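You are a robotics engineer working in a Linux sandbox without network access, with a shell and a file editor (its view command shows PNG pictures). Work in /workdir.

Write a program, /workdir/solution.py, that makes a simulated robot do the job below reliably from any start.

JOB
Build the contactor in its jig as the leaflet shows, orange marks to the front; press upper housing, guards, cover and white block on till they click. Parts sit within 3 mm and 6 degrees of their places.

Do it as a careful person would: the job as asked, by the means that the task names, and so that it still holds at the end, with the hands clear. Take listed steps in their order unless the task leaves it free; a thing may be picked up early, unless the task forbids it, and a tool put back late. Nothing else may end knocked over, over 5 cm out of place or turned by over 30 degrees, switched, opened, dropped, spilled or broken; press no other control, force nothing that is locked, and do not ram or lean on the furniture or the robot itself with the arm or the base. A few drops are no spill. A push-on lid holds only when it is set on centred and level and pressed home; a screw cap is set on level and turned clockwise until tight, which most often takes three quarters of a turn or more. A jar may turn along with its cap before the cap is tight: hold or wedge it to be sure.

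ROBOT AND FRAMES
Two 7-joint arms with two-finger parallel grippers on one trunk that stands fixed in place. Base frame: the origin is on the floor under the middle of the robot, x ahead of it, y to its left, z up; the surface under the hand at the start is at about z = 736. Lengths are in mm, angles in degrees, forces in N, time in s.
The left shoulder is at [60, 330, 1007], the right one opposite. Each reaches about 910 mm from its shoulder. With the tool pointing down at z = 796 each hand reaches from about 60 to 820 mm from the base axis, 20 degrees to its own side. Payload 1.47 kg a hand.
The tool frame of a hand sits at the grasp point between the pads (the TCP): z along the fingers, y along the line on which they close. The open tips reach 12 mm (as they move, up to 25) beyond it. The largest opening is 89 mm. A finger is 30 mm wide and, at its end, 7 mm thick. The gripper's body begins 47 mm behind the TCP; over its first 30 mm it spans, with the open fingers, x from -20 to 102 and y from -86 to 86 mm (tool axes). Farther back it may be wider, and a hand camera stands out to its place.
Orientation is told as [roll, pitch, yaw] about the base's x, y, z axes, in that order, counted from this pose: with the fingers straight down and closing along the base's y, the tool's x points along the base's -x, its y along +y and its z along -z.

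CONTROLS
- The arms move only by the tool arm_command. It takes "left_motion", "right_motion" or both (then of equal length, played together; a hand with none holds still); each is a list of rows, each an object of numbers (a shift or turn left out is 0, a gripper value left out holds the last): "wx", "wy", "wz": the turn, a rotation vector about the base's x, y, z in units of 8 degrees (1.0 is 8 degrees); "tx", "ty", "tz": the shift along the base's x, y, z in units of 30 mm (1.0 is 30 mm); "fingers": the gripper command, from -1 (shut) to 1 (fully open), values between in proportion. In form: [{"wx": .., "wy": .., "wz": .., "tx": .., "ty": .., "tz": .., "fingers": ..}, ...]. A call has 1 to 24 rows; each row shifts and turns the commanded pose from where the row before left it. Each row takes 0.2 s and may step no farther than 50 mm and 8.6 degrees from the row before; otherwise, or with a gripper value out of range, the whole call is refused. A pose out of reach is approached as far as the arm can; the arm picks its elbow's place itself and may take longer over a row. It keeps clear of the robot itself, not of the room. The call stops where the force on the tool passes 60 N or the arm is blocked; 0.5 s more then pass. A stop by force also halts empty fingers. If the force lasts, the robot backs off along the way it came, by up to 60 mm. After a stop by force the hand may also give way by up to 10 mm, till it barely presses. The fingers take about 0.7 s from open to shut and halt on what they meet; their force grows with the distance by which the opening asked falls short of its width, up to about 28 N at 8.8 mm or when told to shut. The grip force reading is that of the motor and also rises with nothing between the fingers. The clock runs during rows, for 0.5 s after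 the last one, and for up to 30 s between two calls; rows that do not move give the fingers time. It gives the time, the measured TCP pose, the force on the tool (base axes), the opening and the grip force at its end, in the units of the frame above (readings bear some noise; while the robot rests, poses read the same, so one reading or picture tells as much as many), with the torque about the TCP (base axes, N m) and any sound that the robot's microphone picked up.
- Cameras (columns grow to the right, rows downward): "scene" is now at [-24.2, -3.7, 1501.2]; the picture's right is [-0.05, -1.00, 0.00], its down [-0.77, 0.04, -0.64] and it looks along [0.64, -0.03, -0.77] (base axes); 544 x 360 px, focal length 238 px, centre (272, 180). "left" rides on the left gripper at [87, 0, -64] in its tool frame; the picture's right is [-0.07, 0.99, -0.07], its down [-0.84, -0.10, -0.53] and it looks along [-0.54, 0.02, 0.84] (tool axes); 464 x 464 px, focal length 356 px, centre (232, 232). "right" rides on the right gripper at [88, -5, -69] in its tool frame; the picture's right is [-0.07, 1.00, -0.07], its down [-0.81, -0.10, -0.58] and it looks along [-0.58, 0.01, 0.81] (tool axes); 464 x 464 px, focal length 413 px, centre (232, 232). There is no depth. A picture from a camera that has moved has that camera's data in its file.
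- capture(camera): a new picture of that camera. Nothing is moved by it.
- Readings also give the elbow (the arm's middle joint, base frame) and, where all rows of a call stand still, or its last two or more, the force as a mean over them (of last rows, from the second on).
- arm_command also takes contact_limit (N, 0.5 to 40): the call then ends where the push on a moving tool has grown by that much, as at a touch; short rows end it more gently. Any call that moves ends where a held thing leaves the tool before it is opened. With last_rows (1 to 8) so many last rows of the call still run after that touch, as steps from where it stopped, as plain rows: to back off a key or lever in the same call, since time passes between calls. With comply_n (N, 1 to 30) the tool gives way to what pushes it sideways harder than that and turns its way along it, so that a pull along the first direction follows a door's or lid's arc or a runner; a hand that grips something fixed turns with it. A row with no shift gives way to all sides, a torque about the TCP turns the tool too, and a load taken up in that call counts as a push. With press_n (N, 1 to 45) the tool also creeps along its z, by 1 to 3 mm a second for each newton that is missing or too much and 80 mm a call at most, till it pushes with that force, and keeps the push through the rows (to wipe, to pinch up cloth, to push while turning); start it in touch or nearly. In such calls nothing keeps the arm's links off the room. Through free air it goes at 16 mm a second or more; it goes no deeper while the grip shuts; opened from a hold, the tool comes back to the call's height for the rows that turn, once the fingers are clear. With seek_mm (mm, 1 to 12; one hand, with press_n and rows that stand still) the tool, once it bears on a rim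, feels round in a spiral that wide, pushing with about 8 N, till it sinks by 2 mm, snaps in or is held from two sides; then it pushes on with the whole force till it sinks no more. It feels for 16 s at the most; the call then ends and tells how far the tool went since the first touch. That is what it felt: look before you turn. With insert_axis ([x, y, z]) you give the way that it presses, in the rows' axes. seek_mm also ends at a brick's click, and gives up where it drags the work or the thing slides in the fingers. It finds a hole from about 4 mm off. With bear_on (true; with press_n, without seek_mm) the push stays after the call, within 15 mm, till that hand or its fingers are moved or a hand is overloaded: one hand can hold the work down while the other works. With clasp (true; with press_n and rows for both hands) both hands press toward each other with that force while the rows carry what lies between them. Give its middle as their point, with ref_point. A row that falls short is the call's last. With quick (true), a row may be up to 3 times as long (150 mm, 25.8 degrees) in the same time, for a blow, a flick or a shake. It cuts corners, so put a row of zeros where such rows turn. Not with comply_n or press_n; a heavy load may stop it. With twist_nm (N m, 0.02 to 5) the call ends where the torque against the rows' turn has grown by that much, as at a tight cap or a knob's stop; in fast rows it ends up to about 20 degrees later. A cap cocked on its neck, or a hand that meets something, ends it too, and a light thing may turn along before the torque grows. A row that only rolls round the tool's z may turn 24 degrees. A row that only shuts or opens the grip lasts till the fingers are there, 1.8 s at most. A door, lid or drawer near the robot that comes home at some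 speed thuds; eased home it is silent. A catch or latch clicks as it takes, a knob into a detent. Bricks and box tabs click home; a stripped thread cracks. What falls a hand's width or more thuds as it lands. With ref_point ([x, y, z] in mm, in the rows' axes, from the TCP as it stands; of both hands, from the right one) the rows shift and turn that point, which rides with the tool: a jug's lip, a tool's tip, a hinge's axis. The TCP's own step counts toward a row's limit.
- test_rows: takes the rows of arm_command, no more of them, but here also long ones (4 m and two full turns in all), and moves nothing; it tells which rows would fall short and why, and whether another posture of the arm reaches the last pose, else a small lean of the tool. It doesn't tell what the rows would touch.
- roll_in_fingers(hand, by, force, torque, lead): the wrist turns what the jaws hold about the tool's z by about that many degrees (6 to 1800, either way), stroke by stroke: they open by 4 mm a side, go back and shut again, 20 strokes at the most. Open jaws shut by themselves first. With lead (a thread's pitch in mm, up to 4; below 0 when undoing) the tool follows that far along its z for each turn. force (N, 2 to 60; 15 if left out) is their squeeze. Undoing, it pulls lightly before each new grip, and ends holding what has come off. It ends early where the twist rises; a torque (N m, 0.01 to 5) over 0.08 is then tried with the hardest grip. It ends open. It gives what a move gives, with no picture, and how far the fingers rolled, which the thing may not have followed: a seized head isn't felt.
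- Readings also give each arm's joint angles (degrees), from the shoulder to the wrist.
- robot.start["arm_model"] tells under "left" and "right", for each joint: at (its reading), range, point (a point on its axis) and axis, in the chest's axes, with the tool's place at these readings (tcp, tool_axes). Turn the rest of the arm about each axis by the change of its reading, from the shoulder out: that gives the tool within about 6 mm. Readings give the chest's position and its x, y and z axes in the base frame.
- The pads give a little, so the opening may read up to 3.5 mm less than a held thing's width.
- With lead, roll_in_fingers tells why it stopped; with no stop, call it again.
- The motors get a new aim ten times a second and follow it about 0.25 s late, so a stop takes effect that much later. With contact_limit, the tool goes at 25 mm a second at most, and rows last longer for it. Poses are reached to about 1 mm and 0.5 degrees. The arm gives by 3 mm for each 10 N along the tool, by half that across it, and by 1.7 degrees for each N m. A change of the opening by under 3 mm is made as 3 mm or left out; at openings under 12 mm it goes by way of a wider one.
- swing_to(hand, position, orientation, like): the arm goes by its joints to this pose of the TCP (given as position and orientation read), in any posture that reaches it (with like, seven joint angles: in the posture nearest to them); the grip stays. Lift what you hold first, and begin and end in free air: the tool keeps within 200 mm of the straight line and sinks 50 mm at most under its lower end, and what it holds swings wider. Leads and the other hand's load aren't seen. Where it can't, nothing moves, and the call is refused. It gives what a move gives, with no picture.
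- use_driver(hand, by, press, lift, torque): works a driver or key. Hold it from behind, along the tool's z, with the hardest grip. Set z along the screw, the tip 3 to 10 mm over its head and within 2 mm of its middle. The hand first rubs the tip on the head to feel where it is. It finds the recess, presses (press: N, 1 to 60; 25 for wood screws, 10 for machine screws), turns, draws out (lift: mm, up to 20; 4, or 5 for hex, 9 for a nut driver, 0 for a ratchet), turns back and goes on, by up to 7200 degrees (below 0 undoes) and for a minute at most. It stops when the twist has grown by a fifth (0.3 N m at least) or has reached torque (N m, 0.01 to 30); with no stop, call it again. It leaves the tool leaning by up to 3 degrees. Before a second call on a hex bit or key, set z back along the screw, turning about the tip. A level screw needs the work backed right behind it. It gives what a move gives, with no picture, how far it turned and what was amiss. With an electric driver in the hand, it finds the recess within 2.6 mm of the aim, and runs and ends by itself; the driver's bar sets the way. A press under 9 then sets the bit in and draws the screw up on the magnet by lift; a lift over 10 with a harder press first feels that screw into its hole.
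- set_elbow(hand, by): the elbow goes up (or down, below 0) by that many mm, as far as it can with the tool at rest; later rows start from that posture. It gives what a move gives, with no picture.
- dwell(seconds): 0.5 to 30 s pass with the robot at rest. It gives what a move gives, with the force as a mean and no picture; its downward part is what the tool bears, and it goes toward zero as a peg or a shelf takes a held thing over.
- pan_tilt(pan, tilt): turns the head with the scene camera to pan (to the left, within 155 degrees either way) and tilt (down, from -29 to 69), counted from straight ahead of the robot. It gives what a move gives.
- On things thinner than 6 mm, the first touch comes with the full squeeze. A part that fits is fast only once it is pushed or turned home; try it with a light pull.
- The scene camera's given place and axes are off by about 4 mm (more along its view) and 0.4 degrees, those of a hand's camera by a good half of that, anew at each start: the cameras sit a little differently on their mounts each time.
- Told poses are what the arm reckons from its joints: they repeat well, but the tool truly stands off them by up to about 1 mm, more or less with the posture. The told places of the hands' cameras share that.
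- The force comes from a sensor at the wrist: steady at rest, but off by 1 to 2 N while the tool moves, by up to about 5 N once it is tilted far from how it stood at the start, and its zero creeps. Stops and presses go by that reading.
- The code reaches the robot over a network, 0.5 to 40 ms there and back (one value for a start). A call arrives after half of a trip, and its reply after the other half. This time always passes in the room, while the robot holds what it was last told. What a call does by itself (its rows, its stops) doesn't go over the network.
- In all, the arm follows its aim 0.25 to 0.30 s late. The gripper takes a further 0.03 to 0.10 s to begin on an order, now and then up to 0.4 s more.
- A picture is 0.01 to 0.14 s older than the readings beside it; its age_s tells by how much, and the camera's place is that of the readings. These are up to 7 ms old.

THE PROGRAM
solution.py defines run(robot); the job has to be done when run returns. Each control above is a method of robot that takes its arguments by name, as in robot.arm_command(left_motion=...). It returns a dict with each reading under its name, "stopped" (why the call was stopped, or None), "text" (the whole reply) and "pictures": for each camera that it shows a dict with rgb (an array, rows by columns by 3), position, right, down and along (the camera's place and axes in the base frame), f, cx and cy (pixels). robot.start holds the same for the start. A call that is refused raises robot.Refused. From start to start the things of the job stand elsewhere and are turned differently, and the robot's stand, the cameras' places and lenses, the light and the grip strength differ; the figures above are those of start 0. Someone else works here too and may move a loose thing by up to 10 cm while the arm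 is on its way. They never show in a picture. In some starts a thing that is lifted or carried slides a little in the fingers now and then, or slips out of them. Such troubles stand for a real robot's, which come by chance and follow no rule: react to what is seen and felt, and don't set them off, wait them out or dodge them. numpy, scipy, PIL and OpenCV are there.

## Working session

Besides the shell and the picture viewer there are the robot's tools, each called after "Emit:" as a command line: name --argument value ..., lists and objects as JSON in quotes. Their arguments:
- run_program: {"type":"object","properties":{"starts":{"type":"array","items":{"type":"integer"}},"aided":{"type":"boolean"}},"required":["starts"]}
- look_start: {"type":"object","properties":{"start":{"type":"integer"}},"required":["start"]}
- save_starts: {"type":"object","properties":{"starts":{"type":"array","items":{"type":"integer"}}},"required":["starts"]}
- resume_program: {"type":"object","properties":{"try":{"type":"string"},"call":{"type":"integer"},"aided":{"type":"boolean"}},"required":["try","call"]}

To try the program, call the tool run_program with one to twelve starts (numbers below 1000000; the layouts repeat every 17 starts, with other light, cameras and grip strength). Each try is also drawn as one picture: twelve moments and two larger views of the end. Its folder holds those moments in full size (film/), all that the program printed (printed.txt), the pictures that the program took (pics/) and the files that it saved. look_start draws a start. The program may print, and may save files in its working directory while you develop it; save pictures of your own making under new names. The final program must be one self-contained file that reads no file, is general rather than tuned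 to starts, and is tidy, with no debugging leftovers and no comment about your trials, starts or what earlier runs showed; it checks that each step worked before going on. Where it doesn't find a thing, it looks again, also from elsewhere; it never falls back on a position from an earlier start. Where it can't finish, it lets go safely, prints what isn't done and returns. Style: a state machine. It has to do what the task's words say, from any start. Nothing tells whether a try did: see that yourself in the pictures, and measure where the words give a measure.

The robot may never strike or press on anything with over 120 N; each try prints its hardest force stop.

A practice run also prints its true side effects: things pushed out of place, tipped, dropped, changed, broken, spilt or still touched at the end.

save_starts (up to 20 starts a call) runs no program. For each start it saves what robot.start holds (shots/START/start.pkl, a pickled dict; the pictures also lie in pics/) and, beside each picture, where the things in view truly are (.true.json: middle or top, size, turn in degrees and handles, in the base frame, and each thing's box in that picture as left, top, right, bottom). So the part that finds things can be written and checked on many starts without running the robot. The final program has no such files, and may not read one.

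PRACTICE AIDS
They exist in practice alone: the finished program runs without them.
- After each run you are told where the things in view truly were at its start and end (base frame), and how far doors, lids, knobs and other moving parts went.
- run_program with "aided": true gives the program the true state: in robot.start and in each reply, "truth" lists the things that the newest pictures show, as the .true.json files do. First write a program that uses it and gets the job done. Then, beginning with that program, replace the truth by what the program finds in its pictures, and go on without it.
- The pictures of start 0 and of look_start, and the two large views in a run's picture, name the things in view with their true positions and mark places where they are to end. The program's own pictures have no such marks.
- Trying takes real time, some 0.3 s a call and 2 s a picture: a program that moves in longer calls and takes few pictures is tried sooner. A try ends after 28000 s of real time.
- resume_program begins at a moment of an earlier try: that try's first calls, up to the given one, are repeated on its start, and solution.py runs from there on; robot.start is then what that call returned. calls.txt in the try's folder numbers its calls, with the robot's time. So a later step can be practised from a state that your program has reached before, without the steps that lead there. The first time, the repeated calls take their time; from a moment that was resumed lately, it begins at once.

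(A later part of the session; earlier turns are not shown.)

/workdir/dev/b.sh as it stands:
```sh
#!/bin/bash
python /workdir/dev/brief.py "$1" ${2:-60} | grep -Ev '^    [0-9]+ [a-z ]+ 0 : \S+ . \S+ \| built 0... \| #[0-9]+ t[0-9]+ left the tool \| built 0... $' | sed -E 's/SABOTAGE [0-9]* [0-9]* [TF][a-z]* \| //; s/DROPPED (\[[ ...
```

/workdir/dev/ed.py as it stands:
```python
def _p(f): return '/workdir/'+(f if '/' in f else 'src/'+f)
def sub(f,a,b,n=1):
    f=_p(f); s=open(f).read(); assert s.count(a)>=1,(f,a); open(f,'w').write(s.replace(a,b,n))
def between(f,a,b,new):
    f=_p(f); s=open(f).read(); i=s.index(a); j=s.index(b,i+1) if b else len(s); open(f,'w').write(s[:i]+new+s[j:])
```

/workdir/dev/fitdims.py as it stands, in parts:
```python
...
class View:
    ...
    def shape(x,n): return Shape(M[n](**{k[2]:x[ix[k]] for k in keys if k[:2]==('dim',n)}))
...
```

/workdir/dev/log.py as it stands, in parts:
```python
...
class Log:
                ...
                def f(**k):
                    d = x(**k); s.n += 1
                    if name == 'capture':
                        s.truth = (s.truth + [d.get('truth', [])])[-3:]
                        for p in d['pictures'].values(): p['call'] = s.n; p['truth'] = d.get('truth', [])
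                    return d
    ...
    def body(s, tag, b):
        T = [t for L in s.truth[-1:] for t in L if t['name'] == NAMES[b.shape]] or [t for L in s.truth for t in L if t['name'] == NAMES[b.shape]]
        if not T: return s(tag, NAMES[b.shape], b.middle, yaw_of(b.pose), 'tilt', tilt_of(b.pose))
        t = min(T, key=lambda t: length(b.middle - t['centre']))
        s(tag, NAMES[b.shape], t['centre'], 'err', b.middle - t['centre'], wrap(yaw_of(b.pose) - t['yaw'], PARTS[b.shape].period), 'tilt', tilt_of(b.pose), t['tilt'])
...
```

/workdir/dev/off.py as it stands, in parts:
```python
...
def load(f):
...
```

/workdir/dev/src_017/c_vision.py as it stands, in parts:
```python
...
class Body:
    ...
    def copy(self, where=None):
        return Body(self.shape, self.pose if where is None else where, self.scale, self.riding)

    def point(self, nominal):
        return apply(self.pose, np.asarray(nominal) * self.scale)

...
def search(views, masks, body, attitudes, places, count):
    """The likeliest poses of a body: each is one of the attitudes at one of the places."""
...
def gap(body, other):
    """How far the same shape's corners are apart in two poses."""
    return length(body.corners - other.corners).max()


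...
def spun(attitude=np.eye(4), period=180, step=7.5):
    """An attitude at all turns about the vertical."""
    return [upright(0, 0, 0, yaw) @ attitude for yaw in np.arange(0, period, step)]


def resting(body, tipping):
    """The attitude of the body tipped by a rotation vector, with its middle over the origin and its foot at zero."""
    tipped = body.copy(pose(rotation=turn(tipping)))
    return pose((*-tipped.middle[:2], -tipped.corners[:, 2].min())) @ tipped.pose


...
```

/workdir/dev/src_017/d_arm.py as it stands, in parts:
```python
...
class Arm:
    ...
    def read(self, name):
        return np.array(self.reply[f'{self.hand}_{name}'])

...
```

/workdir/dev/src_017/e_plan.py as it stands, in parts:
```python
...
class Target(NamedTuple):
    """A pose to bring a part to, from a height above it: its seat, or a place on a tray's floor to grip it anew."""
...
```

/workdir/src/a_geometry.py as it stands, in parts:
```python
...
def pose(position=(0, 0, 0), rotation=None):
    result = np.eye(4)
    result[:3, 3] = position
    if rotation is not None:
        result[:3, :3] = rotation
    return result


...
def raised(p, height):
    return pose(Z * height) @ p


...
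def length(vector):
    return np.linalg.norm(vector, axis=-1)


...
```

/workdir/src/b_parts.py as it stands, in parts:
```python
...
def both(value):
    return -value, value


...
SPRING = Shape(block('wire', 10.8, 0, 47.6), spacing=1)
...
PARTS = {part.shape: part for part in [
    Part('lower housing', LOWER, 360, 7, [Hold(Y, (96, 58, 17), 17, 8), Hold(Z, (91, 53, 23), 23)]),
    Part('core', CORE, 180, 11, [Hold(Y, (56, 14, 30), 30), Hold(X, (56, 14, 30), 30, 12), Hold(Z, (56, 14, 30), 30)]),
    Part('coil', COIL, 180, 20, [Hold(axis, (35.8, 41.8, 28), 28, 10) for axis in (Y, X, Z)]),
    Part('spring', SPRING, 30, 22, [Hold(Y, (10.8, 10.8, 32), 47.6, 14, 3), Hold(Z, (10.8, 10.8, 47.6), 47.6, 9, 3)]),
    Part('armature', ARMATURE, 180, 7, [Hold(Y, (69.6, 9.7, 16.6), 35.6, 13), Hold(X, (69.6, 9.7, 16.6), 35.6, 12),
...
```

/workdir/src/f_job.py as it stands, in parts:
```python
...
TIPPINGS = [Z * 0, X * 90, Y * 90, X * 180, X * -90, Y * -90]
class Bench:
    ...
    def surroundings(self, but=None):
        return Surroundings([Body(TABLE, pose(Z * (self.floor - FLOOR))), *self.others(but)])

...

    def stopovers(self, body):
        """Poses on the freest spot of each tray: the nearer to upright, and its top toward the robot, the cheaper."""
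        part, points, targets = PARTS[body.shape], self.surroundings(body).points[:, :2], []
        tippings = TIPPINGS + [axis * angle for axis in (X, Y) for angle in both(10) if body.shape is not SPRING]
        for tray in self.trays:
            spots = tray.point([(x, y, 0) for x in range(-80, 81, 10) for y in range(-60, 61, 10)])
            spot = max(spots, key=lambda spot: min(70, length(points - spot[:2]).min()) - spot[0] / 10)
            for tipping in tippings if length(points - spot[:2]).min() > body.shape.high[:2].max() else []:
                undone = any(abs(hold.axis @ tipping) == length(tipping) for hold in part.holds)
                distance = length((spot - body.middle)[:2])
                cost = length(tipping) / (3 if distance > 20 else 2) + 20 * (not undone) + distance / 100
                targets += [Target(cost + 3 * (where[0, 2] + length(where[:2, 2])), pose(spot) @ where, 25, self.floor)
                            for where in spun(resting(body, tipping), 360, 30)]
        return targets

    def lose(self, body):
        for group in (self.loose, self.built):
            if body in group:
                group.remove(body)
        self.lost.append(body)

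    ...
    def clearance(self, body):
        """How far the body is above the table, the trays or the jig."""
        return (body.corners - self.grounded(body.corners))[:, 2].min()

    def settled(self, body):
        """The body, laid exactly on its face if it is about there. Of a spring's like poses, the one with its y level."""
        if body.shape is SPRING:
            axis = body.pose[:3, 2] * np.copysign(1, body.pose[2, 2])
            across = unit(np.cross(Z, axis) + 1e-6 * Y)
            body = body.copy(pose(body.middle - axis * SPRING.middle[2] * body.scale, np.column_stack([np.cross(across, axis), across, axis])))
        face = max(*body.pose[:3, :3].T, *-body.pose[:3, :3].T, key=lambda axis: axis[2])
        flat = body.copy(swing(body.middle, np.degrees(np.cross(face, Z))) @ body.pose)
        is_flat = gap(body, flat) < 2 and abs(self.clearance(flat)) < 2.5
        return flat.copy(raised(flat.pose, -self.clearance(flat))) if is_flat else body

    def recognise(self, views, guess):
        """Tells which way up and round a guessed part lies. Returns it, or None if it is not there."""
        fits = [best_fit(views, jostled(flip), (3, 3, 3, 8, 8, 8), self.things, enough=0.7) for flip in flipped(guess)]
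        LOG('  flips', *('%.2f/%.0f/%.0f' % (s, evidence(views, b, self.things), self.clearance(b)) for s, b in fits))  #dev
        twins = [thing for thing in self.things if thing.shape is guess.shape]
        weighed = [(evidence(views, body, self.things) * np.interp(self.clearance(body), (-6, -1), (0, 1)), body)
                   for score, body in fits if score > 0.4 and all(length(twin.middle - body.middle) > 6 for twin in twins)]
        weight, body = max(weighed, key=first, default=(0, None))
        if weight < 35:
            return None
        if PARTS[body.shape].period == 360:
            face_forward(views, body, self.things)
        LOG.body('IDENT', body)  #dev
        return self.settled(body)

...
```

Emit:
run_program --starts '[153,158,161,162,163,164,165,166]' --aided true

```text
start 153: the program ran to its end; ended at 1375 s after 556 calls; force stops 0; side effects: none; picture: runs/018_start153/film.png
truly, at the start (base frame, mm): lower housing middle [660.0, 318.0, 752.0], turned 77.0 degrees; laminated core middle [559.0, 378.0, 754.0], turned 132.0 degrees; contactor coil middle [574.0, 312.0, 753.0], turned -26.0 degrees; return spring middle [531.0, 275.0, 763.0], turned -123.0 degrees; return spring middle [545.0, 233.0, 763.0], turned -85.0 degrees; armature middle [675.0, 203.0, 758.0], turned -68.0 degrees; contact bridge middle [523.0, -205.0, 746.0], turned 86.0 degrees; contact bridge middle [541.0, -247.0, 746.0], turned 39.0 degrees; contact bridge middle [559.0, -300.0, 746.0], turned -117.0 degrees; upper housing middle [667.0, -189.0, 766.0], turned 109.0 degrees; terminal guard middle [604.0, -370.0, 750.0], turned 153.0 degrees; terminal guard middle [644.0, -321.0, 750.0], turned -2.0 degrees; arc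 cover middle [700.0, -285.0, 758.0], turned 161.0 degrees; auxiliary block middle [572.0, -223.0, 751.0], turned 123.0 degrees; top parts tray middle [631.0, -259.0, 740.0], turned -63.0 degrees; magnet parts tray middle [615.0, 286.0, 743.0], turned -101.0 degrees
truly, at the end (base frame, mm): lower housing middle [638.0, 12.0, 757.0], turned -81.0 degrees; contactor coil middle [638.0, 11.0, 773.0], turned -81.0 degrees; return spring middle [614.0, -267.0, 744.0], turned -28.0 degrees; armature middle [675.0, 203.0, 758.0], turned -68.0 degrees; upper housing middle [640.0, -190.0, 766.0], turned 90.0 degrees; terminal guard middle [605.0, -370.0, 750.0], turned 153.0 degrees; terminal guard middle [645.0, -321.0, 750.0], turned -2.0 degrees; arc cover middle [706.0, -277.0, 758.0], turned 60.0 degrees; auxiliary block middle [573.0, -223.0, 751.0], turned 123.0 degrees
The job cannot go on: the spring does not go in
Not built in: spring, armature, upper housing, contact bridge, contact bridge, contact bridge, guard, guard, cover, white block

start 158: the program ran to its end; ended at 1441 s after 725 calls; force stops 0; side effects: none; picture: runs/018_start158/film.png
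truly, at the start (base frame, mm): lower housing middle [540.0, -313.0, 759.0], turned 95.0 degrees; laminated core middle [632.0, -367.0, 761.0], turned 101.0 degrees; contactor coil middle [616.0, -290.0, 760.0], turned -151.0 degrees; return spring middle [656.0, -253.0, 769.0], turned 110.0 degrees; return spring middle [632.0, -187.0, 769.0], turned -62.0 degrees; armature middle [540.0, -212.0, 765.0], turned 143.0 degrees; contact bridge middle [538.0, 356.0, 754.0], turned -94.0 degrees; contact bridge middle [560.0, 303.0, 754.0], turned 49.0 degrees; contact bridge middle [552.0, 256.0, 754.0], turned 133.0 degrees; upper housing middle [689.0, 278.0, 773.0], turned 80.0 degrees; terminal guard middle [530.0, 185.0, 758.0], turned -44.0 degrees; terminal guard middle [599.0, 181.0, 758.0], turned 107.0 degrees; arc cover middle [671.0, 168.0, 765.0], turned 160.0 degrees; auxiliary block middle [619.0, 318.0, 759.0], turned 54.0 degrees; magnet parts tray middle [586.0, -282.0, 751.0], turned 88.0 degrees; top parts tray middle [612.0, 256.0, 748.0], turned -100.0 degrees
truly, at the end (base frame, mm): lower housing middle [624.0, -45.0, 764.0], turned -95.0 degrees; upper housing middle [624.0, -45.0, 794.0], turned -95.0 degrees; terminal guard middle [601.0, -43.0, 824.0], turned 85.0 degrees; terminal guard middle [646.0, -47.0, 824.0], turned -95.0 degrees; arc cover middle [624.0, -45.0, 831.0], turned 85.0 degrees; auxiliary block middle [624.0, -45.0, 857.0], turned -95.0 degrees

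start 161: the program ran to its end; ended at 1376 s after 665 calls; force stops 0; side effects: none; picture: runs/018_start161/film.png
truly, at the start (base frame, mm): lower housing middle [496.0, -374.0, 755.0], turned -82.0 degrees; laminated core middle [604.0, -347.0, 757.0], turned 41.0 degrees; contactor coil middle [575.0, -307.0, 756.0], turned -10.0 degrees; return spring middle [557.0, -262.0, 766.0], turned -63.0 degrees; return spring middle [546.0, -206.0, 766.0], turned 27.0 degrees; armature middle [458.0, -295.0, 761.0], turned -147.0 degrees; contact bridge middle [631.0, 83.0, 750.0], turned -43.0 degrees; contact bridge middle [648.0, 127.0, 750.0], turned -4.0 degrees; contact bridge middle [652.0, 206.0, 750.0], turned -86.0 degrees; upper housing middle [497.0, 170.0, 769.0], turned -107.0 degrees; terminal guard middle [652.0, 245.0, 754.0], turned -176.0 degrees; terminal guard middle [584.0, 268.0, 754.0], turned -155.0 degrees; arc cover middle [503.0, 283.0, 762.0], turned -124.0 degrees; auxiliary block middle [558.0, 155.0, 755.0], turned -1.0 degrees; magnet parts tray middle [528.0, -321.0, 747.0], turned 107.0 degrees; top parts tray middle [571.0, 205.0, 744.0], turned 80.0 degrees
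truly, at the end (base frame, mm): lower housing middle [615.0, -63.0, 761.0], turned -97.0 degrees; upper housing middle [615.0, -63.0, 791.0], turned -97.0 degrees; terminal guard middle [592.0, -60.0, 822.0], turned 83.0 degrees; terminal guard middle [638.0, -66.0, 822.0], turned 83.0 degrees; arc cover middle [615.0, -63.0, 830.0], turned 83.0 degrees; auxiliary block middle [615.0, -63.0, 856.0], turned 83.0 degrees; magnet parts tray middle [531.0, -320.0, 747.0], turned 107.0 degrees

start 162: the program ran to its end; ended at 1620 s after 775 calls; force stops 0; side effects: none; picture: runs/018_start162/film.png
truly, at the start (base frame, mm): lower housing middle [622.0, -207.0, 749.0], turned 108.0 degrees; laminated core middle [545.0, -214.0, 751.0], turned 143.0 degrees; contactor coil middle [541.0, -302.0, 750.0], turned -82.0 degrees; return spring middle [581.0, -325.0, 760.0], turned 150.0 degrees; armature middle [673.0, -352.0, 755.0], turned -87.0 degrees; contact bridge middle [404.0, 305.0, 743.0], turned 134.0 degrees; contact bridge middle [441.0, 279.0, 743.0], turned -43.0 degrees; contact bridge middle [424.0, 245.0, 743.0], turned 43.0 degrees; upper housing middle [545.0, 325.0, 762.0], turned -64.0 degrees; terminal guard middle [451.0, 183.0, 748.0], turned -37.0 degrees; terminal guard middle [520.0, 194.0, 748.0], turned -71.0 degrees; arc cover middle [585.0, 217.0, 755.0], turned -88.0 degrees; auxiliary block middle [491.0, 282.0, 748.0], turned 18.0 degrees; top parts tray middle [512.0, 249.0, 738.0], turned -79.0 degrees; magnet parts tray middle [609.0, -286.0, 740.0], turned -73.0 degrees
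truly, at the end (base frame, mm): lower housing middle [603.0, -47.0, 754.0], turned -88.0 degrees; upper housing middle [603.0, -47.0, 784.0], turned -88.0 degrees; terminal guard middle [627.0, -46.0, 816.0], turned -88.0 degrees; terminal guard middle [580.0, -47.0, 816.0], turned -88.0 degrees; arc cover middle [603.0, -47.0, 823.0], turned -88.0 degrees; auxiliary block middle [603.0, -47.0, 849.0], turned 92.0 degrees

start 163: the program ran to its end; ended at 1403 s after 706 calls; force stops 0; side effects: none; picture: runs/018_start163/film.png
truly, at the start (base frame, mm): lower housing middle [666.0, 369.0, 751.0], turned -69.0 degrees; laminated core middle [545.0, 371.0, 754.0], turned -74.0 degrees; contactor coil middle [578.0, 288.0, 753.0], turned 38.0 degrees; return spring middle [596.0, 254.0, 763.0], turned 58.0 degrees; return spring middle [566.0, 222.0, 763.0], turned 0.0 degrees; armature middle [715.0, 245.0, 758.0], turned -35.0 degrees; contact bridge middle [558.0, -122.0, 746.0], turned 167.0 degrees; contact bridge middle [570.0, -171.0, 746.0], turned 53.0 degrees; contact bridge middle [555.0, -223.0, 746.0], turned 27.0 degrees; upper housing middle [714.0, -164.0, 766.0], turned -92.0 degrees; terminal guard middle [587.0, -299.0, 751.0], turned -123.0 degrees; terminal guard middle [633.0, -296.0, 751.0], turned 91.0 degrees; arc cover middle [699.0, -303.0, 758.0], turned -39.0 degrees; auxiliary block middle [641.0, -183.0, 751.0], turned 48.0 degrees; top parts tray middle [649.0, -236.0, 741.0], turned -89.0 degrees; magnet parts tray middle [633.0, 311.0, 743.0], turned -75.0 degrees
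truly, at the end (base frame, mm): lower housing middle [609.0, 51.0, 757.0], turned -80.0 degrees; laminated core middle [609.0, 50.0, 764.0], turned -80.0 degrees; contactor coil middle [609.0, 50.0, 772.0], turned 100.0 degrees; return spring middle [615.0, 15.0, 772.0], turned 131.0 degrees; return spring middle [603.0, 86.0, 772.0], turned 65.0 degrees; armature middle [609.0, 51.0, 801.0], turned -80.0 degrees; contact bridge middle [614.0, 27.0, 816.0], turned 100.0 degrees; upper housing middle [609.0, 51.0, 788.0], turned -80.0 degrees; terminal guard middle [586.0, 47.0, 820.0], turned -80.0 degrees; arc cover middle [609.0, 51.0, 827.0], turned -80.0 degrees; auxiliary block middle [609.0, 51.0, 854.0], turned -81.0 degrees

start 164: the program ran to its end; ended at 1449 s after 721 calls; force stops 0; side effects: none; picture: runs/018_start164/film.png
truly, at the start (base frame, mm): lower housing middle [599.0, -277.0, 761.0], turned -81.0 degrees; laminated core middle [704.0, -320.0, 764.0], turned 126.0 degrees; contactor coil middle [681.0, -247.0, 763.0], turned 98.0 degrees; armature middle [563.0, -195.0, 768.0], turned -135.0 degrees; contact bridge middle [689.0, 231.0, 756.0], turned -54.0 degrees; contact bridge middle [648.0, 297.0, 756.0], turned -4.0 degrees; contact bridge middle [657.0, 351.0, 756.0], turned -170.0 degrees; upper housing middle [540.0, 253.0, 775.0], turned -79.0 degrees; terminal guard middle [589.0, 413.0, 761.0], turned -65.0 degrees; terminal guard middle [573.0, 377.0, 761.0], turned -51.0 degrees; arc cover middle [493.0, 348.0, 767.0], turned -49.0 degrees; auxiliary block middle [605.0, 284.0, 761.0], turned -116.0 degrees; top parts tray middle [582.0, 315.0, 751.0], turned 115.0 degrees
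truly, at the end (base frame, mm): lower housing middle [643.0, 35.0, 767.0], turned -79.0 degrees; upper housing middle [643.0, 35.0, 796.0], turned -79.0 degrees; terminal guard middle [665.0, 39.0, 826.0], turned -79.0 degrees; terminal guard middle [621.0, 30.0, 826.0], turned -79.0 degrees; arc cover middle [643.0, 35.0, 833.0], turned 101.0 degrees; auxiliary block middle [643.0, 35.0, 858.0], turned -79.0 degrees; top parts tray middle [582.0, 315.0, 751.0], turned 115.0 degrees

start 165: the program ran to its end; ended at 1209 s after 583 calls; force stops 0; side effects: none; picture: runs/018_start165/film.png
truly, at the start (base frame, mm): lower housing middle [575.0, -296.0, 765.0], turned -103.0 degrees; laminated core middle [683.0, -357.0, 768.0], turned -179.0 degrees; contactor coil middle [677.0, -264.0, 767.0], turned -99.0 degrees; return spring middle [701.0, -213.0, 776.0], turned 146.0 degrees; return spring middle [694.0, -191.0, 776.0], turned 153.0 degrees; armature middle [596.0, -192.0, 772.0], turned 35.0 degrees; upper housing middle [546.0, 236.0, 779.0], turned -78.0 degrees; terminal guard middle [645.0, 373.0, 764.0], turned -36.0 degrees; terminal guard middle [607.0, 360.0, 764.0], turned -19.0 degrees; arc cover middle [517.0, 367.0, 771.0], turned -66.0 degrees; auxiliary block middle [602.0, 269.0, 765.0], turned -83.0 degrees; magnet parts tray middle [644.0, -249.0, 757.0], turned 74.0 degrees
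truly, at the end (base frame, mm): lower housing middle [590.0, 21.0, 771.0], turned -85.0 degrees; upper housing middle [590.0, 21.0, 802.0], turned -85.0 degrees; terminal guard middle [567.0, 19.0, 833.0], turned -85.0 degrees; terminal guard middle [614.0, 23.0, 833.0], turned 95.0 degrees; arc cover middle [590.0, 21.0, 841.0], turned 95.0 degrees; auxiliary block middle [590.0, 21.0, 867.0], turned -85.0 degrees; top parts tray middle [593.0, 303.0, 754.0], turned 102.0 degrees

start 166: the program ran to its end; ended at 1276 s after 643 calls; force stops 0; side effects: none; picture: runs/018_start166/film.png
truly, at the start (base frame, mm): lower housing middle [608.0, -267.0, 757.0], turned 68.0 degrees; laminated core middle [689.0, -323.0, 760.0], turned 154.0 degrees; contactor coil middle [698.0, -276.0, 759.0], turned -44.0 degrees; return spring middle [753.0, -164.0, 768.0], turned 67.0 degrees; armature middle [626.0, -188.0, 764.0], turned 150.0 degrees; contact bridge middle [655.0, 149.0, 753.0], turned 156.0 degrees; contact bridge middle [664.0, 195.0, 753.0], turned 122.0 degrees; contact bridge middle [663.0, 242.0, 753.0], turned 135.0 degrees; upper housing middle [546.0, 168.0, 772.0], turned -53.0 degrees; terminal guard middle [641.0, 320.0, 757.0], turned 40.0 degrees; terminal guard middle [579.0, 300.0, 757.0], turned -85.0 degrees; arc cover middle [510.0, 279.0, 764.0], turned -54.0 degrees; auxiliary block middle [612.0, 214.0, 757.0], turned 137.0 degrees; top parts tray middle [587.0, 249.0, 747.0], turned 102.0 degrees
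truly, at the end (base frame, mm): lower housing middle [676.0, 26.0, 763.0], turned -80.0 degrees; upper housing middle [676.0, 26.0, 793.0], turned -80.0 degrees; terminal guard middle [698.0, 30.0, 824.0], turned 100.0 degrees; terminal guard middle [653.0, 22.0, 824.0], turned -79.0 degrees; arc cover middle [676.0, 26.0, 831.0], turned -80.0 degrees; auxiliary block middle [676.0, 26.0, 857.0], turned 100.0 degrees
```

```bash
cd /workdir && dev/b.sh '018_*' 70 520
```

```text
## 018_start153 cpu 450.48 STUCK the spring does not go in snaps 0
    2 coil 0 : 0.0 l y0>0|D|g0.00|g0.61|ID90|9 l y30>60|hover 0.37|built 0.63 
    4 spring 0 : 0.6 l y0>0|D|g-0|g0.82|ID90|43 l z0>30 S90|close 0.49|43 l z0>30 S90|hover 0.17|close 0.47|43 l z0>30 S90|hover 0.18|align 0.12|down|g0.67|ID90|0.1 r y0>0 S0|down|g0.66|ID0|0.3 r y0>0 S0|down|g0.74|ID0|0.0 r y0>0 S0|down|g0.73|ID0|0.0 r y0>0 S0|down|g0.74|ID0|0.0 r y0>0 S0|down|g0.73|ID0|0.0 r y0>0 S0|down|g0.73|ID0|0.0 r y0>0 S0|down|g0.73|ID0|0.0 r y0>0 S0|down|g0.74|ID0|0.0 r y0>0 S0|down|g0.74|ID0|0.0 r y0>0 S0|down|g0.73|ID0|0.0 r y0>0 S0|down|g0.74|ID0|0.0 r y0>0 S0|down|g0.72|ID0|STUCK the s
## 018_start158 cpu 218.02 snaps 5
    1 core 0 : 0.0 r y0>0|D|g0.05|g0.88|ID90|6 r y30>60|built 0.77 
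    4 spring 0 : 0.0 r y0>0|D|g0.05|g0.79|ID0|0.0 r y0>0|built 0.77 
    7 contact bridge 0 : 2 l y0>0|#285 t570 left the tool|D|GONE|GONE|g0.01|g0.64|ID0|g0.05|g0.78|ID0|g0.05|g0.46|ID90|2 l y0>0|built 0.69 
    9 contact bridge 0 : 33 l y0>0 S90|close 0.44|33 l y0>0 S90|D|g0.05|g0.40|ID90|18 l y60>20 S10|close 0.41|16 l y60>20 S10|down|g0.48|ID0|2 l y0>0|built 0.73 
    10 guard 0 : 0.0 l X0>0|D|g0.00|g0.63|ID90|0.0 l X0>0|built 0.84|built 0.83 
    11 guard 0 : 13 l X66>25|#501 t997 left the tool|D|g0.24|g0.84|ID180|42 l y35>55 S90|down|g0.68|ID90|10 l y35>55|#570 t1159 left the tool|D|g0.00|g0.47|IDENT [606, 124, 756] err [-4 1 -4] 7 tilt 91 89|24 l X24>60 S10|down|g0.85|ID0|0.0 l X0>0|align 0.14|SLID 1 [-1. 0 4] [0 1 0]|built 0.82|built 0.81 
## 018_start161 cpu 244.88 snaps 5
    2 coil 0 : 0.0 r y0>0|D|GONE|g0.03|g0.72|ID90|g0.01|g0.83|ID90|7 r X35>55|built 0.81 
    5 armature 0 : 0.0 r y0>0|D|g0.00|g0.23|IDENT [396, -319, 753] err [-1 0 -2] 1 tilt 99 104|41 r z13>10 S90|down|g0.70|ID90|14 l X60>30 S0|down|g0.69|ID0|0.0 r y0>0|built 0.72 
    6 upper housing 0 : -0 l y0>0|D|GONE|g0.02|g0.33|ID9|g0.01|g0.72|ID0|0.5 l y10>0|built 0.86 
    9 contact bridge 0 : 2 l y0>0|#408 t903 left the tool|D|g0.69|ID0|2 l y0>0|built 0.70 
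    10 guard 0 : 0.0 l X0>0|D|g0.00|g0.72|ID90|1 l X0>0|built 0.83|built 0.82 
    11 guard 0 : 16 l X30>50 S10|down|g0.83|ID0|0.1 l X0>0|built 0.82|built 0.82 
    12 cover 0 : 1 l y0>0|#571 t1201 left the tool|D|g0.53|ID0|1 l y0>0|built 0.80|#619 t1303 left the tool|built 0.82 
## 018_start162 cpu 318.81 snaps 5
    0 lower housing 0 : 0.0 r y0>0|D|g0.10|g0.73|ID4|2 r y3>0|built 0.81 
    2 coil 0 : 0.0 r y0>0|D|g0.02|g0.56|ID168|41 r y36>55 S90|down|g0.57|ID90|6 r y25>65 S0|down|g0.67|ID0|0.0 r y0>0|built 0.78 
    6 upper housing 0 : 0.0 l y0>0|D|GONE|g0.00|g0.53|ID173|g0.56|ID0|40 l y36>55 S90|down|g0.69|ID90|4 l y35>55 S0|down|g0.69|ID0|0.0 l y0>0|built 0.73|built 0.76 
    7 contact bridge 0 : 2 l y0>0|D|GONE|g0.02|g0.42|ID180|g0.09|g0.69|ID90|2 l y0>0|built 0.62 
    9 contact bridge 0 : 47 l X30>60 S90|down|g0.39|ID90|13 l X25>65|built 0.60 
    11 guard 0 : 15 r X67>25 S0|down|g0.82|ID0|0.0 l X0>0|built 0.78|built 0.79 
    13 white block 0 : 0.0 l y0>0|D|g0.00|g0.35|g0.30|g0.40|g-0|g0.85|ID0|0.0 l y0>0|built 0.85 
## 018_start163 cpu 219.04 snaps 5
    2 coil 0 : 4 l y5>5|D|g0.01|g0.50|ID90|8 r X30>60|hover 0.39|built 0.61 
    4 spring 0 : 0.0 l y0>0|D|g0.02|g0.62|ID98|38 l z5>0 S90|hover 0.25|align 0.14|down|g0.87|ID90|10 l y35>55 S0|hover -0|close -0|g0.00|g0.84|ID90|11 l y25>65 S0|down|g0.89|ID0|0.0 l y0>0|built 0.81 
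    9 contact bridge 0 : 3 r y0>0|#395 t817 out of reach|TAKE BACK True|down|g0.58|ID0|2 r y0>0|built 0.69 
    10 guard 0 : 0.0 r X0>0|D|GONE|g0.00|g0.74|ID90|g0.16|g0.73|ID90|23 r X50>30 S10|align 0.20|SLID 1 [-1 0 6] [3. 2 -2]|down|GONE|GONE|g0.10|g0.72|ID90|g0.35|ID0|g0.79|ID0|11 r X35>55|built 0.82 
    11 guard 0 : 24 r X15>65 S10|close 0.46|23 r X15>65 S10|hover 0.28|down|g0.81|ID0|0.7 r X0>0|built 0.81 
    12 cover 0 : 1 r y0>0|#609 t1239 out of reach|TAKE BACK True|down|g0.77|ID0|1 r y0>0|built 0.80|built 0.77 
## 018_start164 cpu 232.32 snaps 5
    0 lower housing 0 : 0.0 r y0>0|align 0.21|SLID 1 [0 0 8] [0 0 0]|built 0.74 
    2 coil 0 : 0.0 r y0>0|D|g0.01|g0.58|ID90|11 r y15>65 S10|down|g0.68|ID0|0.0 r y0>0|built 0.79 
    3 spring 0 : 0.2 r y0>0|#182 t390 left the tool|D|g0.84|ID0|0.2 r y0>0|built 0.74 
    4 spring 0 : 0.7 r y0>0|D|g0.02|g0.80|ID90|15 l y30>60 S0|hover 0.01|15 l y30>60 S0|hover 0.00|down|g0.82|ID0|0.7 r y0>0|#293 t606 left the tool|D|g0.07|g0.54|ID81|40 r y28>20 S90|close 0.48|13 r y22>60|built 0.67 
    5 armature 0 : 0.0 r y0>0|D|g0.08|g0.47|ID102|37 r X12>0 S90|down|g0.66|ID100|14 r X64>35|built 0.75 
    12 cover 0 : 1 l y0>0|D|g0.01|g0.71|ID180|37 l y55>35 S90|down|g0.67|ID90|37 l y15>15 S90|down|g0.69|ID90|8 r y55>35|built 0.80|#685 t1393 left the tool|built 0.75 
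## 018_start165 cpu 231.01 snaps 5
    0 lower housing 0 : 0.0 r y0>0|D|g0.08|g0.81|ID0|0.0 r y0>0|built 0.85 
    1 core 0 : 0.0 r y0>0|D|g0.07|g0.76|ID0|0.0 r y0>0|built 0.69 
    6 upper housing 0 : 0.0 l y0>0|D|g0.03|g0.67|ID0|0.0 l y0>0|built 0.80|#279 t632 left the tool|built 0.80 
    7 contact bridge 0 : 2 l y0>0|D|g0.06|g0.53|ID90|3 l y0>0|built 0.69 
    9 contact bridge 0 : 28 l y15>65 S10|down|g0.59|ID0|2 l y0>0|built 0.67 
    11 guard 0 : 0.0 l X0>0|D|g-0|g0.67|ID90|27 l X20>60 S10|#464 t990 left the tool thud|D|g0.00|g0.74|ID90|14 r X65>25|built 0.74 
## 018_start166 cpu 216.00 snaps 5
    1 core 0 : 3 r y0>0|D|g0.00|g0.75|ID0|0.5 r y5>5|built 0.72 
    2 coil 0 : 0.5 r y5>5|D|g0.03|g0.69|ID0|0.5 r y5>5|built 0.77 
    5 armature 0 : 0.7 r y5>5|D|g0.00|g0.51|ID97|38 r X5>5 S90|down|g0.68|ID90|12 r X60>30|built 0.74 
    7 contact bridge 0 : 2 l y0>0|D|g0.01|g0.59|ID90|4 l y0>0|built 0.73 
    8 contact bridge 0 : 2 l y0>0|D|g0.00|g0.65|ID0|2 l y0>0|built 0.72 
    9 contact bridge 0 : 22 l y55>25 S10|hover 0.37|GONE|g0.56|ID90|g0.19|g0.75|ID0|19 l y60>20 S10|hover 0.21|down|g0.65|ID0|4 l y0>0|built 0.68 
```

```bash
cd /workdir && grep -n 'align 0.12' runs/018_start153/log.txt; n=$(grep -n 'align 0.12' runs/018_start153/log.txt | head -1 | cut -d: -f1); sed -n "$((n-8)),$((n+50))p" runs/018_start153/log.txt | cut -c1-170
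```

```text
245:align 0.12 [-1.5 -0.1  0.1] [-0.   0.1  0.1]
hover 0.18 [ 0.3 -0.3  0. ] [-0.3 -0.4 -0.1]
    #191 t409 l 5 ('contact_limit', 4) [593.2 320.5 765.2] F [ 0.2 -0.5 -0.3] w 60.80 j [ 11  30 -10 114   8  38  42] 
grasp [0.3 0.3 0.2]
    #192 t410 l 2 [593.2 320.5 765.3] F [ 0.  -0.4  0. ] w 47.20 j [ 11  30 -10 114   8  38  42] 
grip 0.67
    #193 t411 l 3 [592.5 320.4 793. ] F [ 0.2 -0.4 -0.6] w 47.20 j [ 12  26 -11 113   7  41  43] 
    #194 t416 l 24 [ 612.6 -267.7  792.5] F [ 0.  -0.2 -0.3] w 47.20 j [ 49  68   0  50 -17  34  30] 
    #195 t417 l 2 [ 612.6 -267.6  792.4] F [ 0.  -0.2 -0.1] w 47.20 j [ 49  68   0  50 -17  34  30] 
align 0.12 [-1.5 -0.1  0.1] [-0.   0.1  0.1]
held return spring [614.0, -268.0, 769.0] err [ 0.7 -0.7  1.5] 8.84 tilt 90.06 88
    #197 t418 l 2 ('contact_limit', 5) [ 612.  -267.9  787.5] F [ 0.  -0.3 -0.2] w 47.20 j [ 49  69   0  49 -17  34  31] 
    #198 t422 l 18 ('contact_limit', 3) [ 612.3 -267.7  768.2] F [ 0.  -0.4  0.2] w 47.20 j [ 49  71   0  48 -17  33  31] TOUCH
set down [ 0.7 -0.4  0.6]
    #199 t423 l 2 [ 612.3 -267.6  768.2] F [ 0.  -0.2  0.1] w 60.30 j [ 49  71   0  48 -17  33  31] 
    #200 t425 l 5 [ 612.3 -267.4  798.3] F [-0.1 -0.3 -0.1] w 60.30 j [ 49  68   0  50 -16  35  30] 
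===== 4 spring 2
    #201 t430 l 23 [ 441.9  629.6 1015.5] F [ 0.  -0.3 -0.3] w 60.30 j [ -16    2  -22  107    1   71 -125] 
    #202 t431 l 0 ('swing', 38) [ 441.9  628.3 1016.7] F [ 0.2 -0.3 -0.5] w 60.30 j [ -16    1  -22  107    1   72 -126] 
    #203 t434 r 12 [ 576.7 -213.4  983.7] F [-0.4  0.5  0. ] w 88.80 j [   9   11    4  101   -1   68 -123] 
    #205 t438 r 17 [ 680.  -262.6  983.8] F [-0.1  0.5  0.1] w 88.80 j [ 14  32 -11  72   6  78 -14] 
    #207 t442 r 17 [ 585.6 -327.8  984.5] F [-0.2  0.3 -0.1] w 88.80 j [ 26  11 -28 102   6  68 100] 
  guess 0.67 return spring [613.0, -267.0, 744.0] err [ 0.  -0.7 -0.6] 13.68 tilt 89.77 90
    #209 t445 r 5 [ 596.3 -298.7  865.6] F [-0.1  0.3  0. ] w 88.80 j [ 25  20 -27 112  24  51  88] 
    #211 t449 r 19 [ 648.9 -266.7  865.8] F [ 0.1  0.3 -0.2] w 88.80 j [ 12  37  -8  80   3  73 -12] 
    #213 t453 r 19 [ 594.8 -235.8  865.3] F [0.1 0.3 0. ] w 88.80 j [   2   17   11  114  -16   44 -113] 
  flips 0.64/156/-4 0.64/155/-4
IDENT return spring [613.0, -267.0, 744.0] err [-0.4  0.3 -1.9] -9.20 tilt 89.57 90
===== 4 spring 2
plan 0.1 grip 0.0 right 35.18 49.18 y0>0 STOPOVER0
    #215 t467 r 12 [ 711.4 -279.8  875.9] F [ 0.1  0.3 -0.1] w 88.80 j [  4  41   0  73   0  66 -66] 
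    #217 t470 r 13 [ 704.8 -296.4  875.7] F [ 0.1  0.2 -0.2] w 88.80 j [ 14  40 -16  76  11  65  17] 
close 0.87 arc cover [700.0, -285.0, 758.0] err [-0.  -0.6 -0.1] -0.47 tilt 0.00 0
plan 0.1 grip 0.0 right 35.18 49.18 y0>0 STOPOVER0
    #219 t472 r 2 [ 699.6 -285.4  855.4] F [-0.1  0.4 -0.1] w 48.90 j [ 15  41 -15  79  11  62  17] 
    #220 t475 r 11 ('contact_limit', 5) [ 699.9 -285.3  806.8] F [0.  0.3 0.1] w 48.90 j [ 14  44 -14  81  12  56  17] 
hover 0.89 [-0.3  0.4 -0. ] [-0.2 -0.3 -0.7]
    #222 t477 r 8 ('contact_limit', 4) [ 700.  -285.9  789.5] F [ 0.   0.6 -0.1] w 48.90 j [ 14  46 -14  81  12  54  17] 
grasp [ 0.1  0.3 -0.7]
    #223 t478 r 2 [ 700.  -285.9  789.5] F [-0.2  0.3  0. ] w 34.90 j [ 14  46 -14  81  12  54  17] 
grip -0.28
    #224 t480 r 4 [ 699.8 -285.7  821.1] F [ 0.1  0.5 -0.3] w 34.90 j [ 15  44 -16  80  13  59  16] 
    #225 t484 r 18 [ 705.9 -275.9  814.7] F [-0.1  0.3 -0.3] w 34.90 j [ 26  49 -32  77  27  61 111] 
align 0.87 [-1.  -0.1  0.4] [ 0.1  0.2 -0. ]
held arc cover [706.0, -276.0, 783.0] err [0.4 1.  0.3] 0.06 tilt 0.20 0
    #227 t485 r 2 ('contact_limit', 5) [ 704.9 -276.9  810.8] F [-0.2  0.3 -0.3] w 34.90 j [ 26  49 -31  78  27  61 110] 
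    #228 t489 r 18 ('contact_limit', 3) [ 705.8 -276.6  789.4] F [-0.3  0.6  0.3] w 34.90 j [ 26  51 -30  78  28  59 110] TOUCH
set down [ 0.8  0.7 -0.9]
    #229 t490 r 2 [ 705.8 -276.6  789.4] F [-0.1  0.6  0. ] w 49.10 j [ 26  51 -30  78  28  59 110] 
    #230 t492 r 5 [ 704.8 -277.3  818.9] F [-0.1  0.4 -0.2] w 49.10 j [ 26  48 -31  78  26  62 111] 
===== 4 spring 3
    #231 t494 r 7 [ 675.4 -336.4  984.8] F [ 0.1  0.4 -0.4] w 88.80 j [ 22  33 -34  74  18  78  95] 
    #233 t498 r 18 [ 747.  -274.2  989.1] F [ 0.   0.3 -0.2] w 88.80 j [ 10  44 -10  52   7  79 -13] 
    #235 t502 r 17 [ 669.5 -220.8  984.7] F [ 0.2  0.4 -0.1] w 88.80 j [   5   30    8   73   -4   77 -122] 
  guess 0.66 arc cover [706.0, -277.0, 758.0] err [-0.3 -0.3 -0.2] 0.06 tilt 0.12 0
    #237 t504 r 5 [ 687.1 -245.9  880.5] F [-0.1  0.3 -0.4] w 88.80 j [   6   32    5   89  -13   54 -117] 
    #239 t509 r 18 [ 730.8 -278.3  883.4] F [-0.2  0.5 -0.3] w 88.80 j [ 10  54 -12  49   8  82 -13] 
    #241 t513 r 18 [ 687.7 -308.3  880.7] F [-0.3  0.3 -0.1] w 88.80 j [ 22  37 -31  85  32  63  87] 
  flips 0.72/796/-1 0.42/69/-2 0.68/344/-4 0.38/15/-2
IDENT arc cover [706.0, -277.0, 758.0] err [-0.4 -0.3  0.3] 0.07 tilt 0.21 0
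```

```bash
cd /workdir && python - <<'E'
exec(open('/workdir/dev/ed.py').read())
between('f_job.py', "    def stopovers(self, body):", "    def lose(self, body):", '''    def stopovers(self, body):
        """Poses on the freest spot of each tray: the nearer to upright, and its top toward the robot, the cheaper."""
        points, targets = self.surroundings(body).points[:, :2], []
        tippings = TIPPINGS + [axis * angle for axis in (X, Y) for angle in both(10) if body.shape is not SPRING]
        for tray in self.trays:
            spots = tray.point([(x, y, 0) for x in range(-80, 81, 10) for y in range(-60, 61, 10)])
            spot = max(spots, key=lambda spot: min(70, length(points - spot[:2]).min()) - spot[0] / 10)
            room, distance = min(70, length(points - spot[:2]).min()), length((spot - body.middle)[:2])
            for tipping in tippings if room > body.shape.high[:2].max() else []:
                can_be_undone = any(abs(hold.axis @ tipping) == length(tipping) for hold in PARTS[body.shape].holds)
                cost = length(tipping) * (0.5 - room / 420) + 20 * (not can_be_undone) + distance / 100
                for where in spun(resting(body, tipping), 360, 30):
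                    as_it_was = distance < 40 and where[:3, 2] @ body.pose[:3, 2] > 0.9
                    targets.append(Target(cost + 15 * as_it_was + 3 * (where[0, 2] + length(where[:2, 2])),
                                          pose(spot) @ where, 25, self.floor))
        return targets

''')
sub('f_job.py', """        is_flat = gap(body, flat) < 2 and abs(self.clearance(flat)) < 2.5
        return flat.copy(raised(flat.pose, -self.clearance(flat))) if is_flat else body
""", """        if gap(body, flat) < 2 and self.clearance(flat) < 2.5:
            return flat.copy(raised(flat.pose, -self.clearance(flat)))
        return body.copy(raised(body.pose, max(0, -self.clearance(body))))
""")
sub('f_job.py', "(-6, -1), (0, 1))", "(-8, -1.5), (0, 1))")
E
grep -n "hover 0.01" -A4 runs/018_start164/log.txt | grep -v '    #' | head -5; python - <<'E'
import glob,pickle
for r,st in (('164',4),('162',13),('158',11)):
    print(r,[f.split('/')[-1][:10] for f in sorted(glob.glob(f'/workdir/runs/018_start{r}/k*.pkl')) if pickle.load(open(f,'rb'))['step']==st])
E
grep -v '^    #' runs/018_start162/log.txt | sed -n '/===== 13/,$p' | sed -n 9,22p | cut -c1-140
```

```text
316:hover 0.01 [-0.7  1.6 -0. ] [-0.6  0.3 -0.2]
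319-close 0.84 return spring [647.0, -165.0, 755.0] err [-0.7  1.   1. ] 0.16 tilt 90.00 90
320-plan 15.2 grip 5.1 left 9.99 23.99 y30>60 STOPOVER0
164 ['k035_close', 'k036_hover', 'k037_find.', 'k038_ident', 'k039_close', 'k040_hover', 'k041_close', 'k042_hover', 'k043_align', 'k044_find.', 'k045_ident', 'k046_close', 'k047_hover', 'k048_find.', 'k049_ident', 'k050_close', 'k051_hover', 'k052_align', 'k053_inspe']
162 ['k111_close', 'k112_hover', 'k113_find.', 'k114_ident', 'k115_ident', 'k116_ident', 'k117_find.', 'k118_ident', 'k119_close', 'k120_hover', 'k121_align', 'k122_inspe']
158 ['k080_close', 'k081_hover', 'k082_find.', 'k083_ident', 'k084_ident', 'k085_close', 'k086_hover', 'k087_align', 'k088_find.', 'k089_ident', 'k090_close', 'k091_hover', 'k092_find.', 'k093_ident', 'k094_close', 'k095_hover', 'k096_align', 'k097_find.', 'k098_ident', 'k099_close', 'k100_hover', 'k101_align', 'k102_inspe', 'k103_inspe']
DROPPED [544.9 133.4 899.2] 16.60
===== 13 white block 1
  guess 0.00 auxiliary block [459.0, 331.0, 748.0] err [  85.2 -198.9   -4.8] 52.40 tilt 10.83 0
  guess 0.35 auxiliary block [459.0, 331.0, 748.0] err [ 118.8 -313.7    7.4] 76.62 tilt 90.00 0
  flips 0.12/-71/-3 0.11/-45/-2 0.26/-1/-6 0.08/-118/1
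  guess 0.30 auxiliary block [459.0, 331.0, 748.0] err [ 115.  -312.7   12.8] 3.37 tilt 90.00 0
  flips 0.12/-70/-3 -0.02/-93/-3 0.17/-37/-4 0.01/-131/-1
  guess 0.40 auxiliary block [459.0, 331.0, 748.0] err [ 132.7 -311.2   12. ] -80.52 tilt 72.38 0
  flips 0.04/-88/-9 0.03/-60/-12 0.11/-24/-11 0.02/-138/-5
  guess -0.00 auxiliary block [459.0, 331.0, 748.0] err [  87.5 -200.5    0.5] 51.32 tilt 5.97 0
  guess 0.85 auxiliary block [459.0, 331.0, 748.0] err [-0.2 -1.1  0.4] -0.82 tilt 0.00 0
  flips 0.86/469/-0 0.25/-22/-7 0.39/87/3 0.27/-19/-6
IDENT auxiliary block [459.0, 331.0, 748.0] err [-0.7 -1.1  0.9] -0.32 tilt 0.23 0
===== 13 white block 1
```

```bash
cd /workdir; ls shots | wc -l; python - <<'E'
import glob,cv2,numpy as np,json
print(sorted(glob.glob('/workdir/runs/016_start144/pics/*'))[:8])
E
```

```text
37
['/workdir/runs/016_start144/pics/000_left.json', '/workdir/runs/016_start144/pics/000_left.png', '/workdir/runs/016_start144/pics/000_right.json', '/workdir/runs/016_start144/pics/000_right.png', '/workdir/runs/016_start144/pics/000_scene.json', '/workdir/runs/016_start144/pics/000_scene.png', '/workdir/runs/016_start144/pics/008_scene.json', '/workdir/runs/016_start144/pics/008_scene.png']
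```

```bash
cd /workdir && python - <<'E'
import glob,cv2,numpy as np,pickle
ims=[]
for r in (144,149,153):
    d=pickle.load(open(f'/workdir/runs/016_start{r}/k001_calibrate.pkl','rb'))
    ims.append(np.hstack([d['views'][i][0]['rgb'][...,::-1] for i in (0,2,3)]))
cv2.imwrite('/workdir/view/a.png',cv2.resize(np.vstack(ims),None,fx=.8,fy=.8,interpolation=cv2.INTER_AREA))
E
```

```text
(no output)
```

View /workdir/view/a.png

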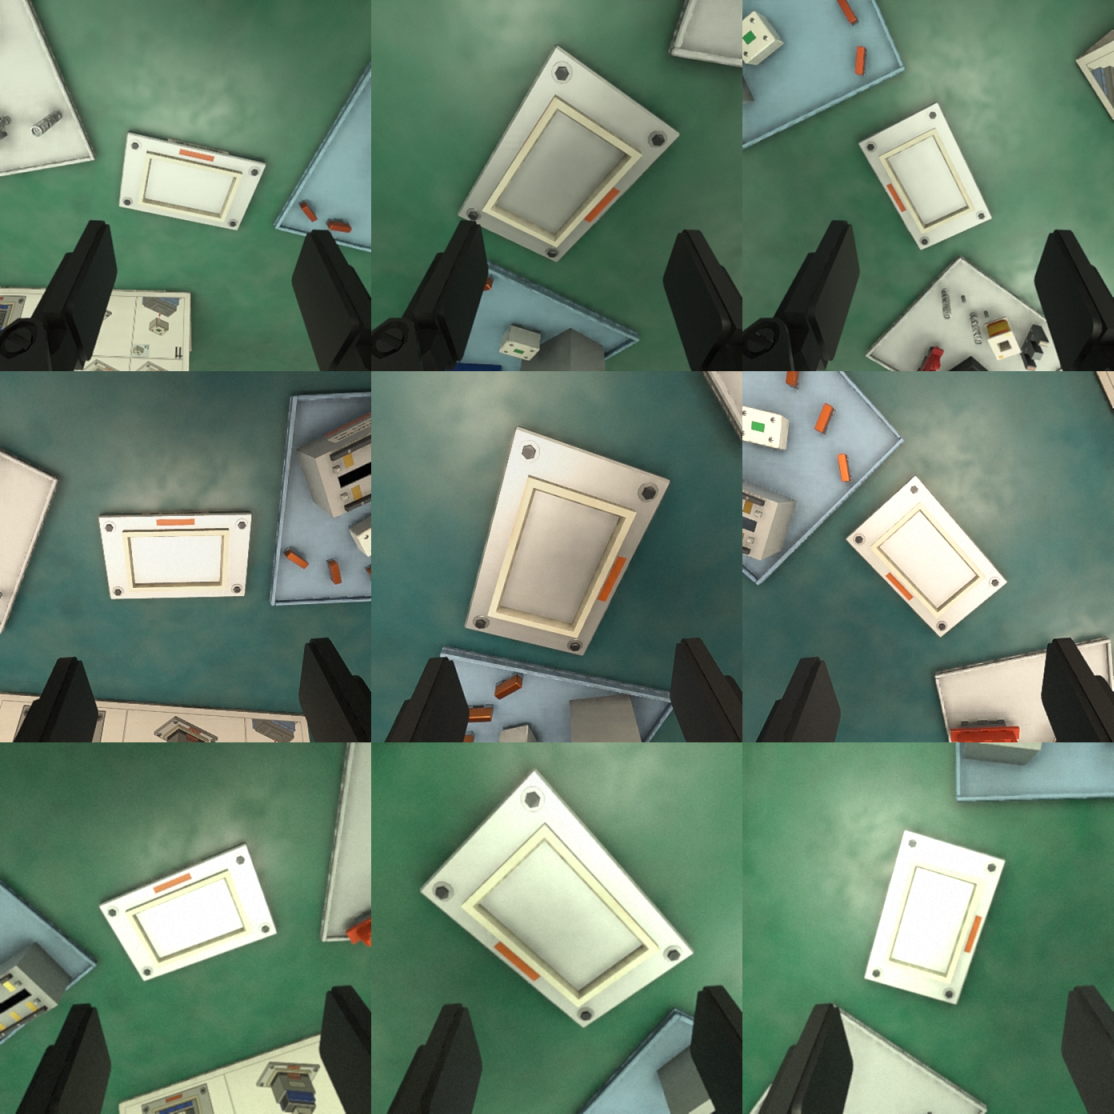

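```bash
cd /workdir && ls runs | cut -d_ -f1 | uniq -c | tr '\n' ' '; ls view dev | tr '\n' ' ' | cut -c1-900; python - <<'E'
import glob,cv2,numpy as np,json,re
ims=[]
for run in sorted(glob.glob('/workdir/runs/01[68]_*'))[:20]:
    f=sorted(glob.glob(run+'/pics/*_scene.png'))[1]; c=json.load(open(f[:-3]+'json')); im=cv2.imread(f)
    j=[l for l in open(run+'/log.txt') if l.startswith('jig')][0]; p=np.array([float(x) for x in re.search(r'\[(.*?)\]',j)[1].split()])+(300,0,40)-c['position']
    u,v=c['cx']+c['f']*(p@c['right'])/(p@c['along']),c['cy']+c['f']*(p@c['down'])/(p@c['along'])
    ims.append(cv2.resize(cv2.getRectSubPix(im,(130,70),(u,v)),None,fx=3,fy=3,interpolation=cv2.INTER_CUBIC))
cv2.imwrite('/workdir/view/a.png',np.vstack([np.hstack(ims[i:i+4]) for i in range(0,20,4)]))
E
```

```text
      1 002       1 003       1 004       1 006       3 007      12 008       2 009       4 010       4 011       2 012      12 013       6 014       8 015      12 016       8 017       8 018 dev: b.sh brief.py cal.pkl cal2.pkl ed.py ex1.py ex2.py ex3.py ex4.py fitdims.py fixtrays.py layouts.pkl lib0.py log.py models.py off.py sab.py sab2.py scales.pkl sheet.py show.py sol.pkl src_011 src_014 src_017 stats.pkl survey.py survey.txt t1.py t10.py t11.py t12.py t13.py t14.py t15.py t16.py t17.py t18.py t19.py t2.py t20.py t21.py t22.py t23.py t24.py t25.py t26.py t27.py t28.py t29.py t3.py t30.py t31.py t32.py t4.py t5.py t6.py t7.py t8.py t9.py  view: a.png b.png fit.png g.png l0.png l1.png p_arc_cover.png p_armature.png p_auxiliary_block.png p_contact_bridge.png p_contactor_coil.png p_jig.png p_laminated_core.png p_lower_housing.png p_return_spring.png p_terminal_guard.png p_upper_housing.png s.png scenes0.png scenes1.png 
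```

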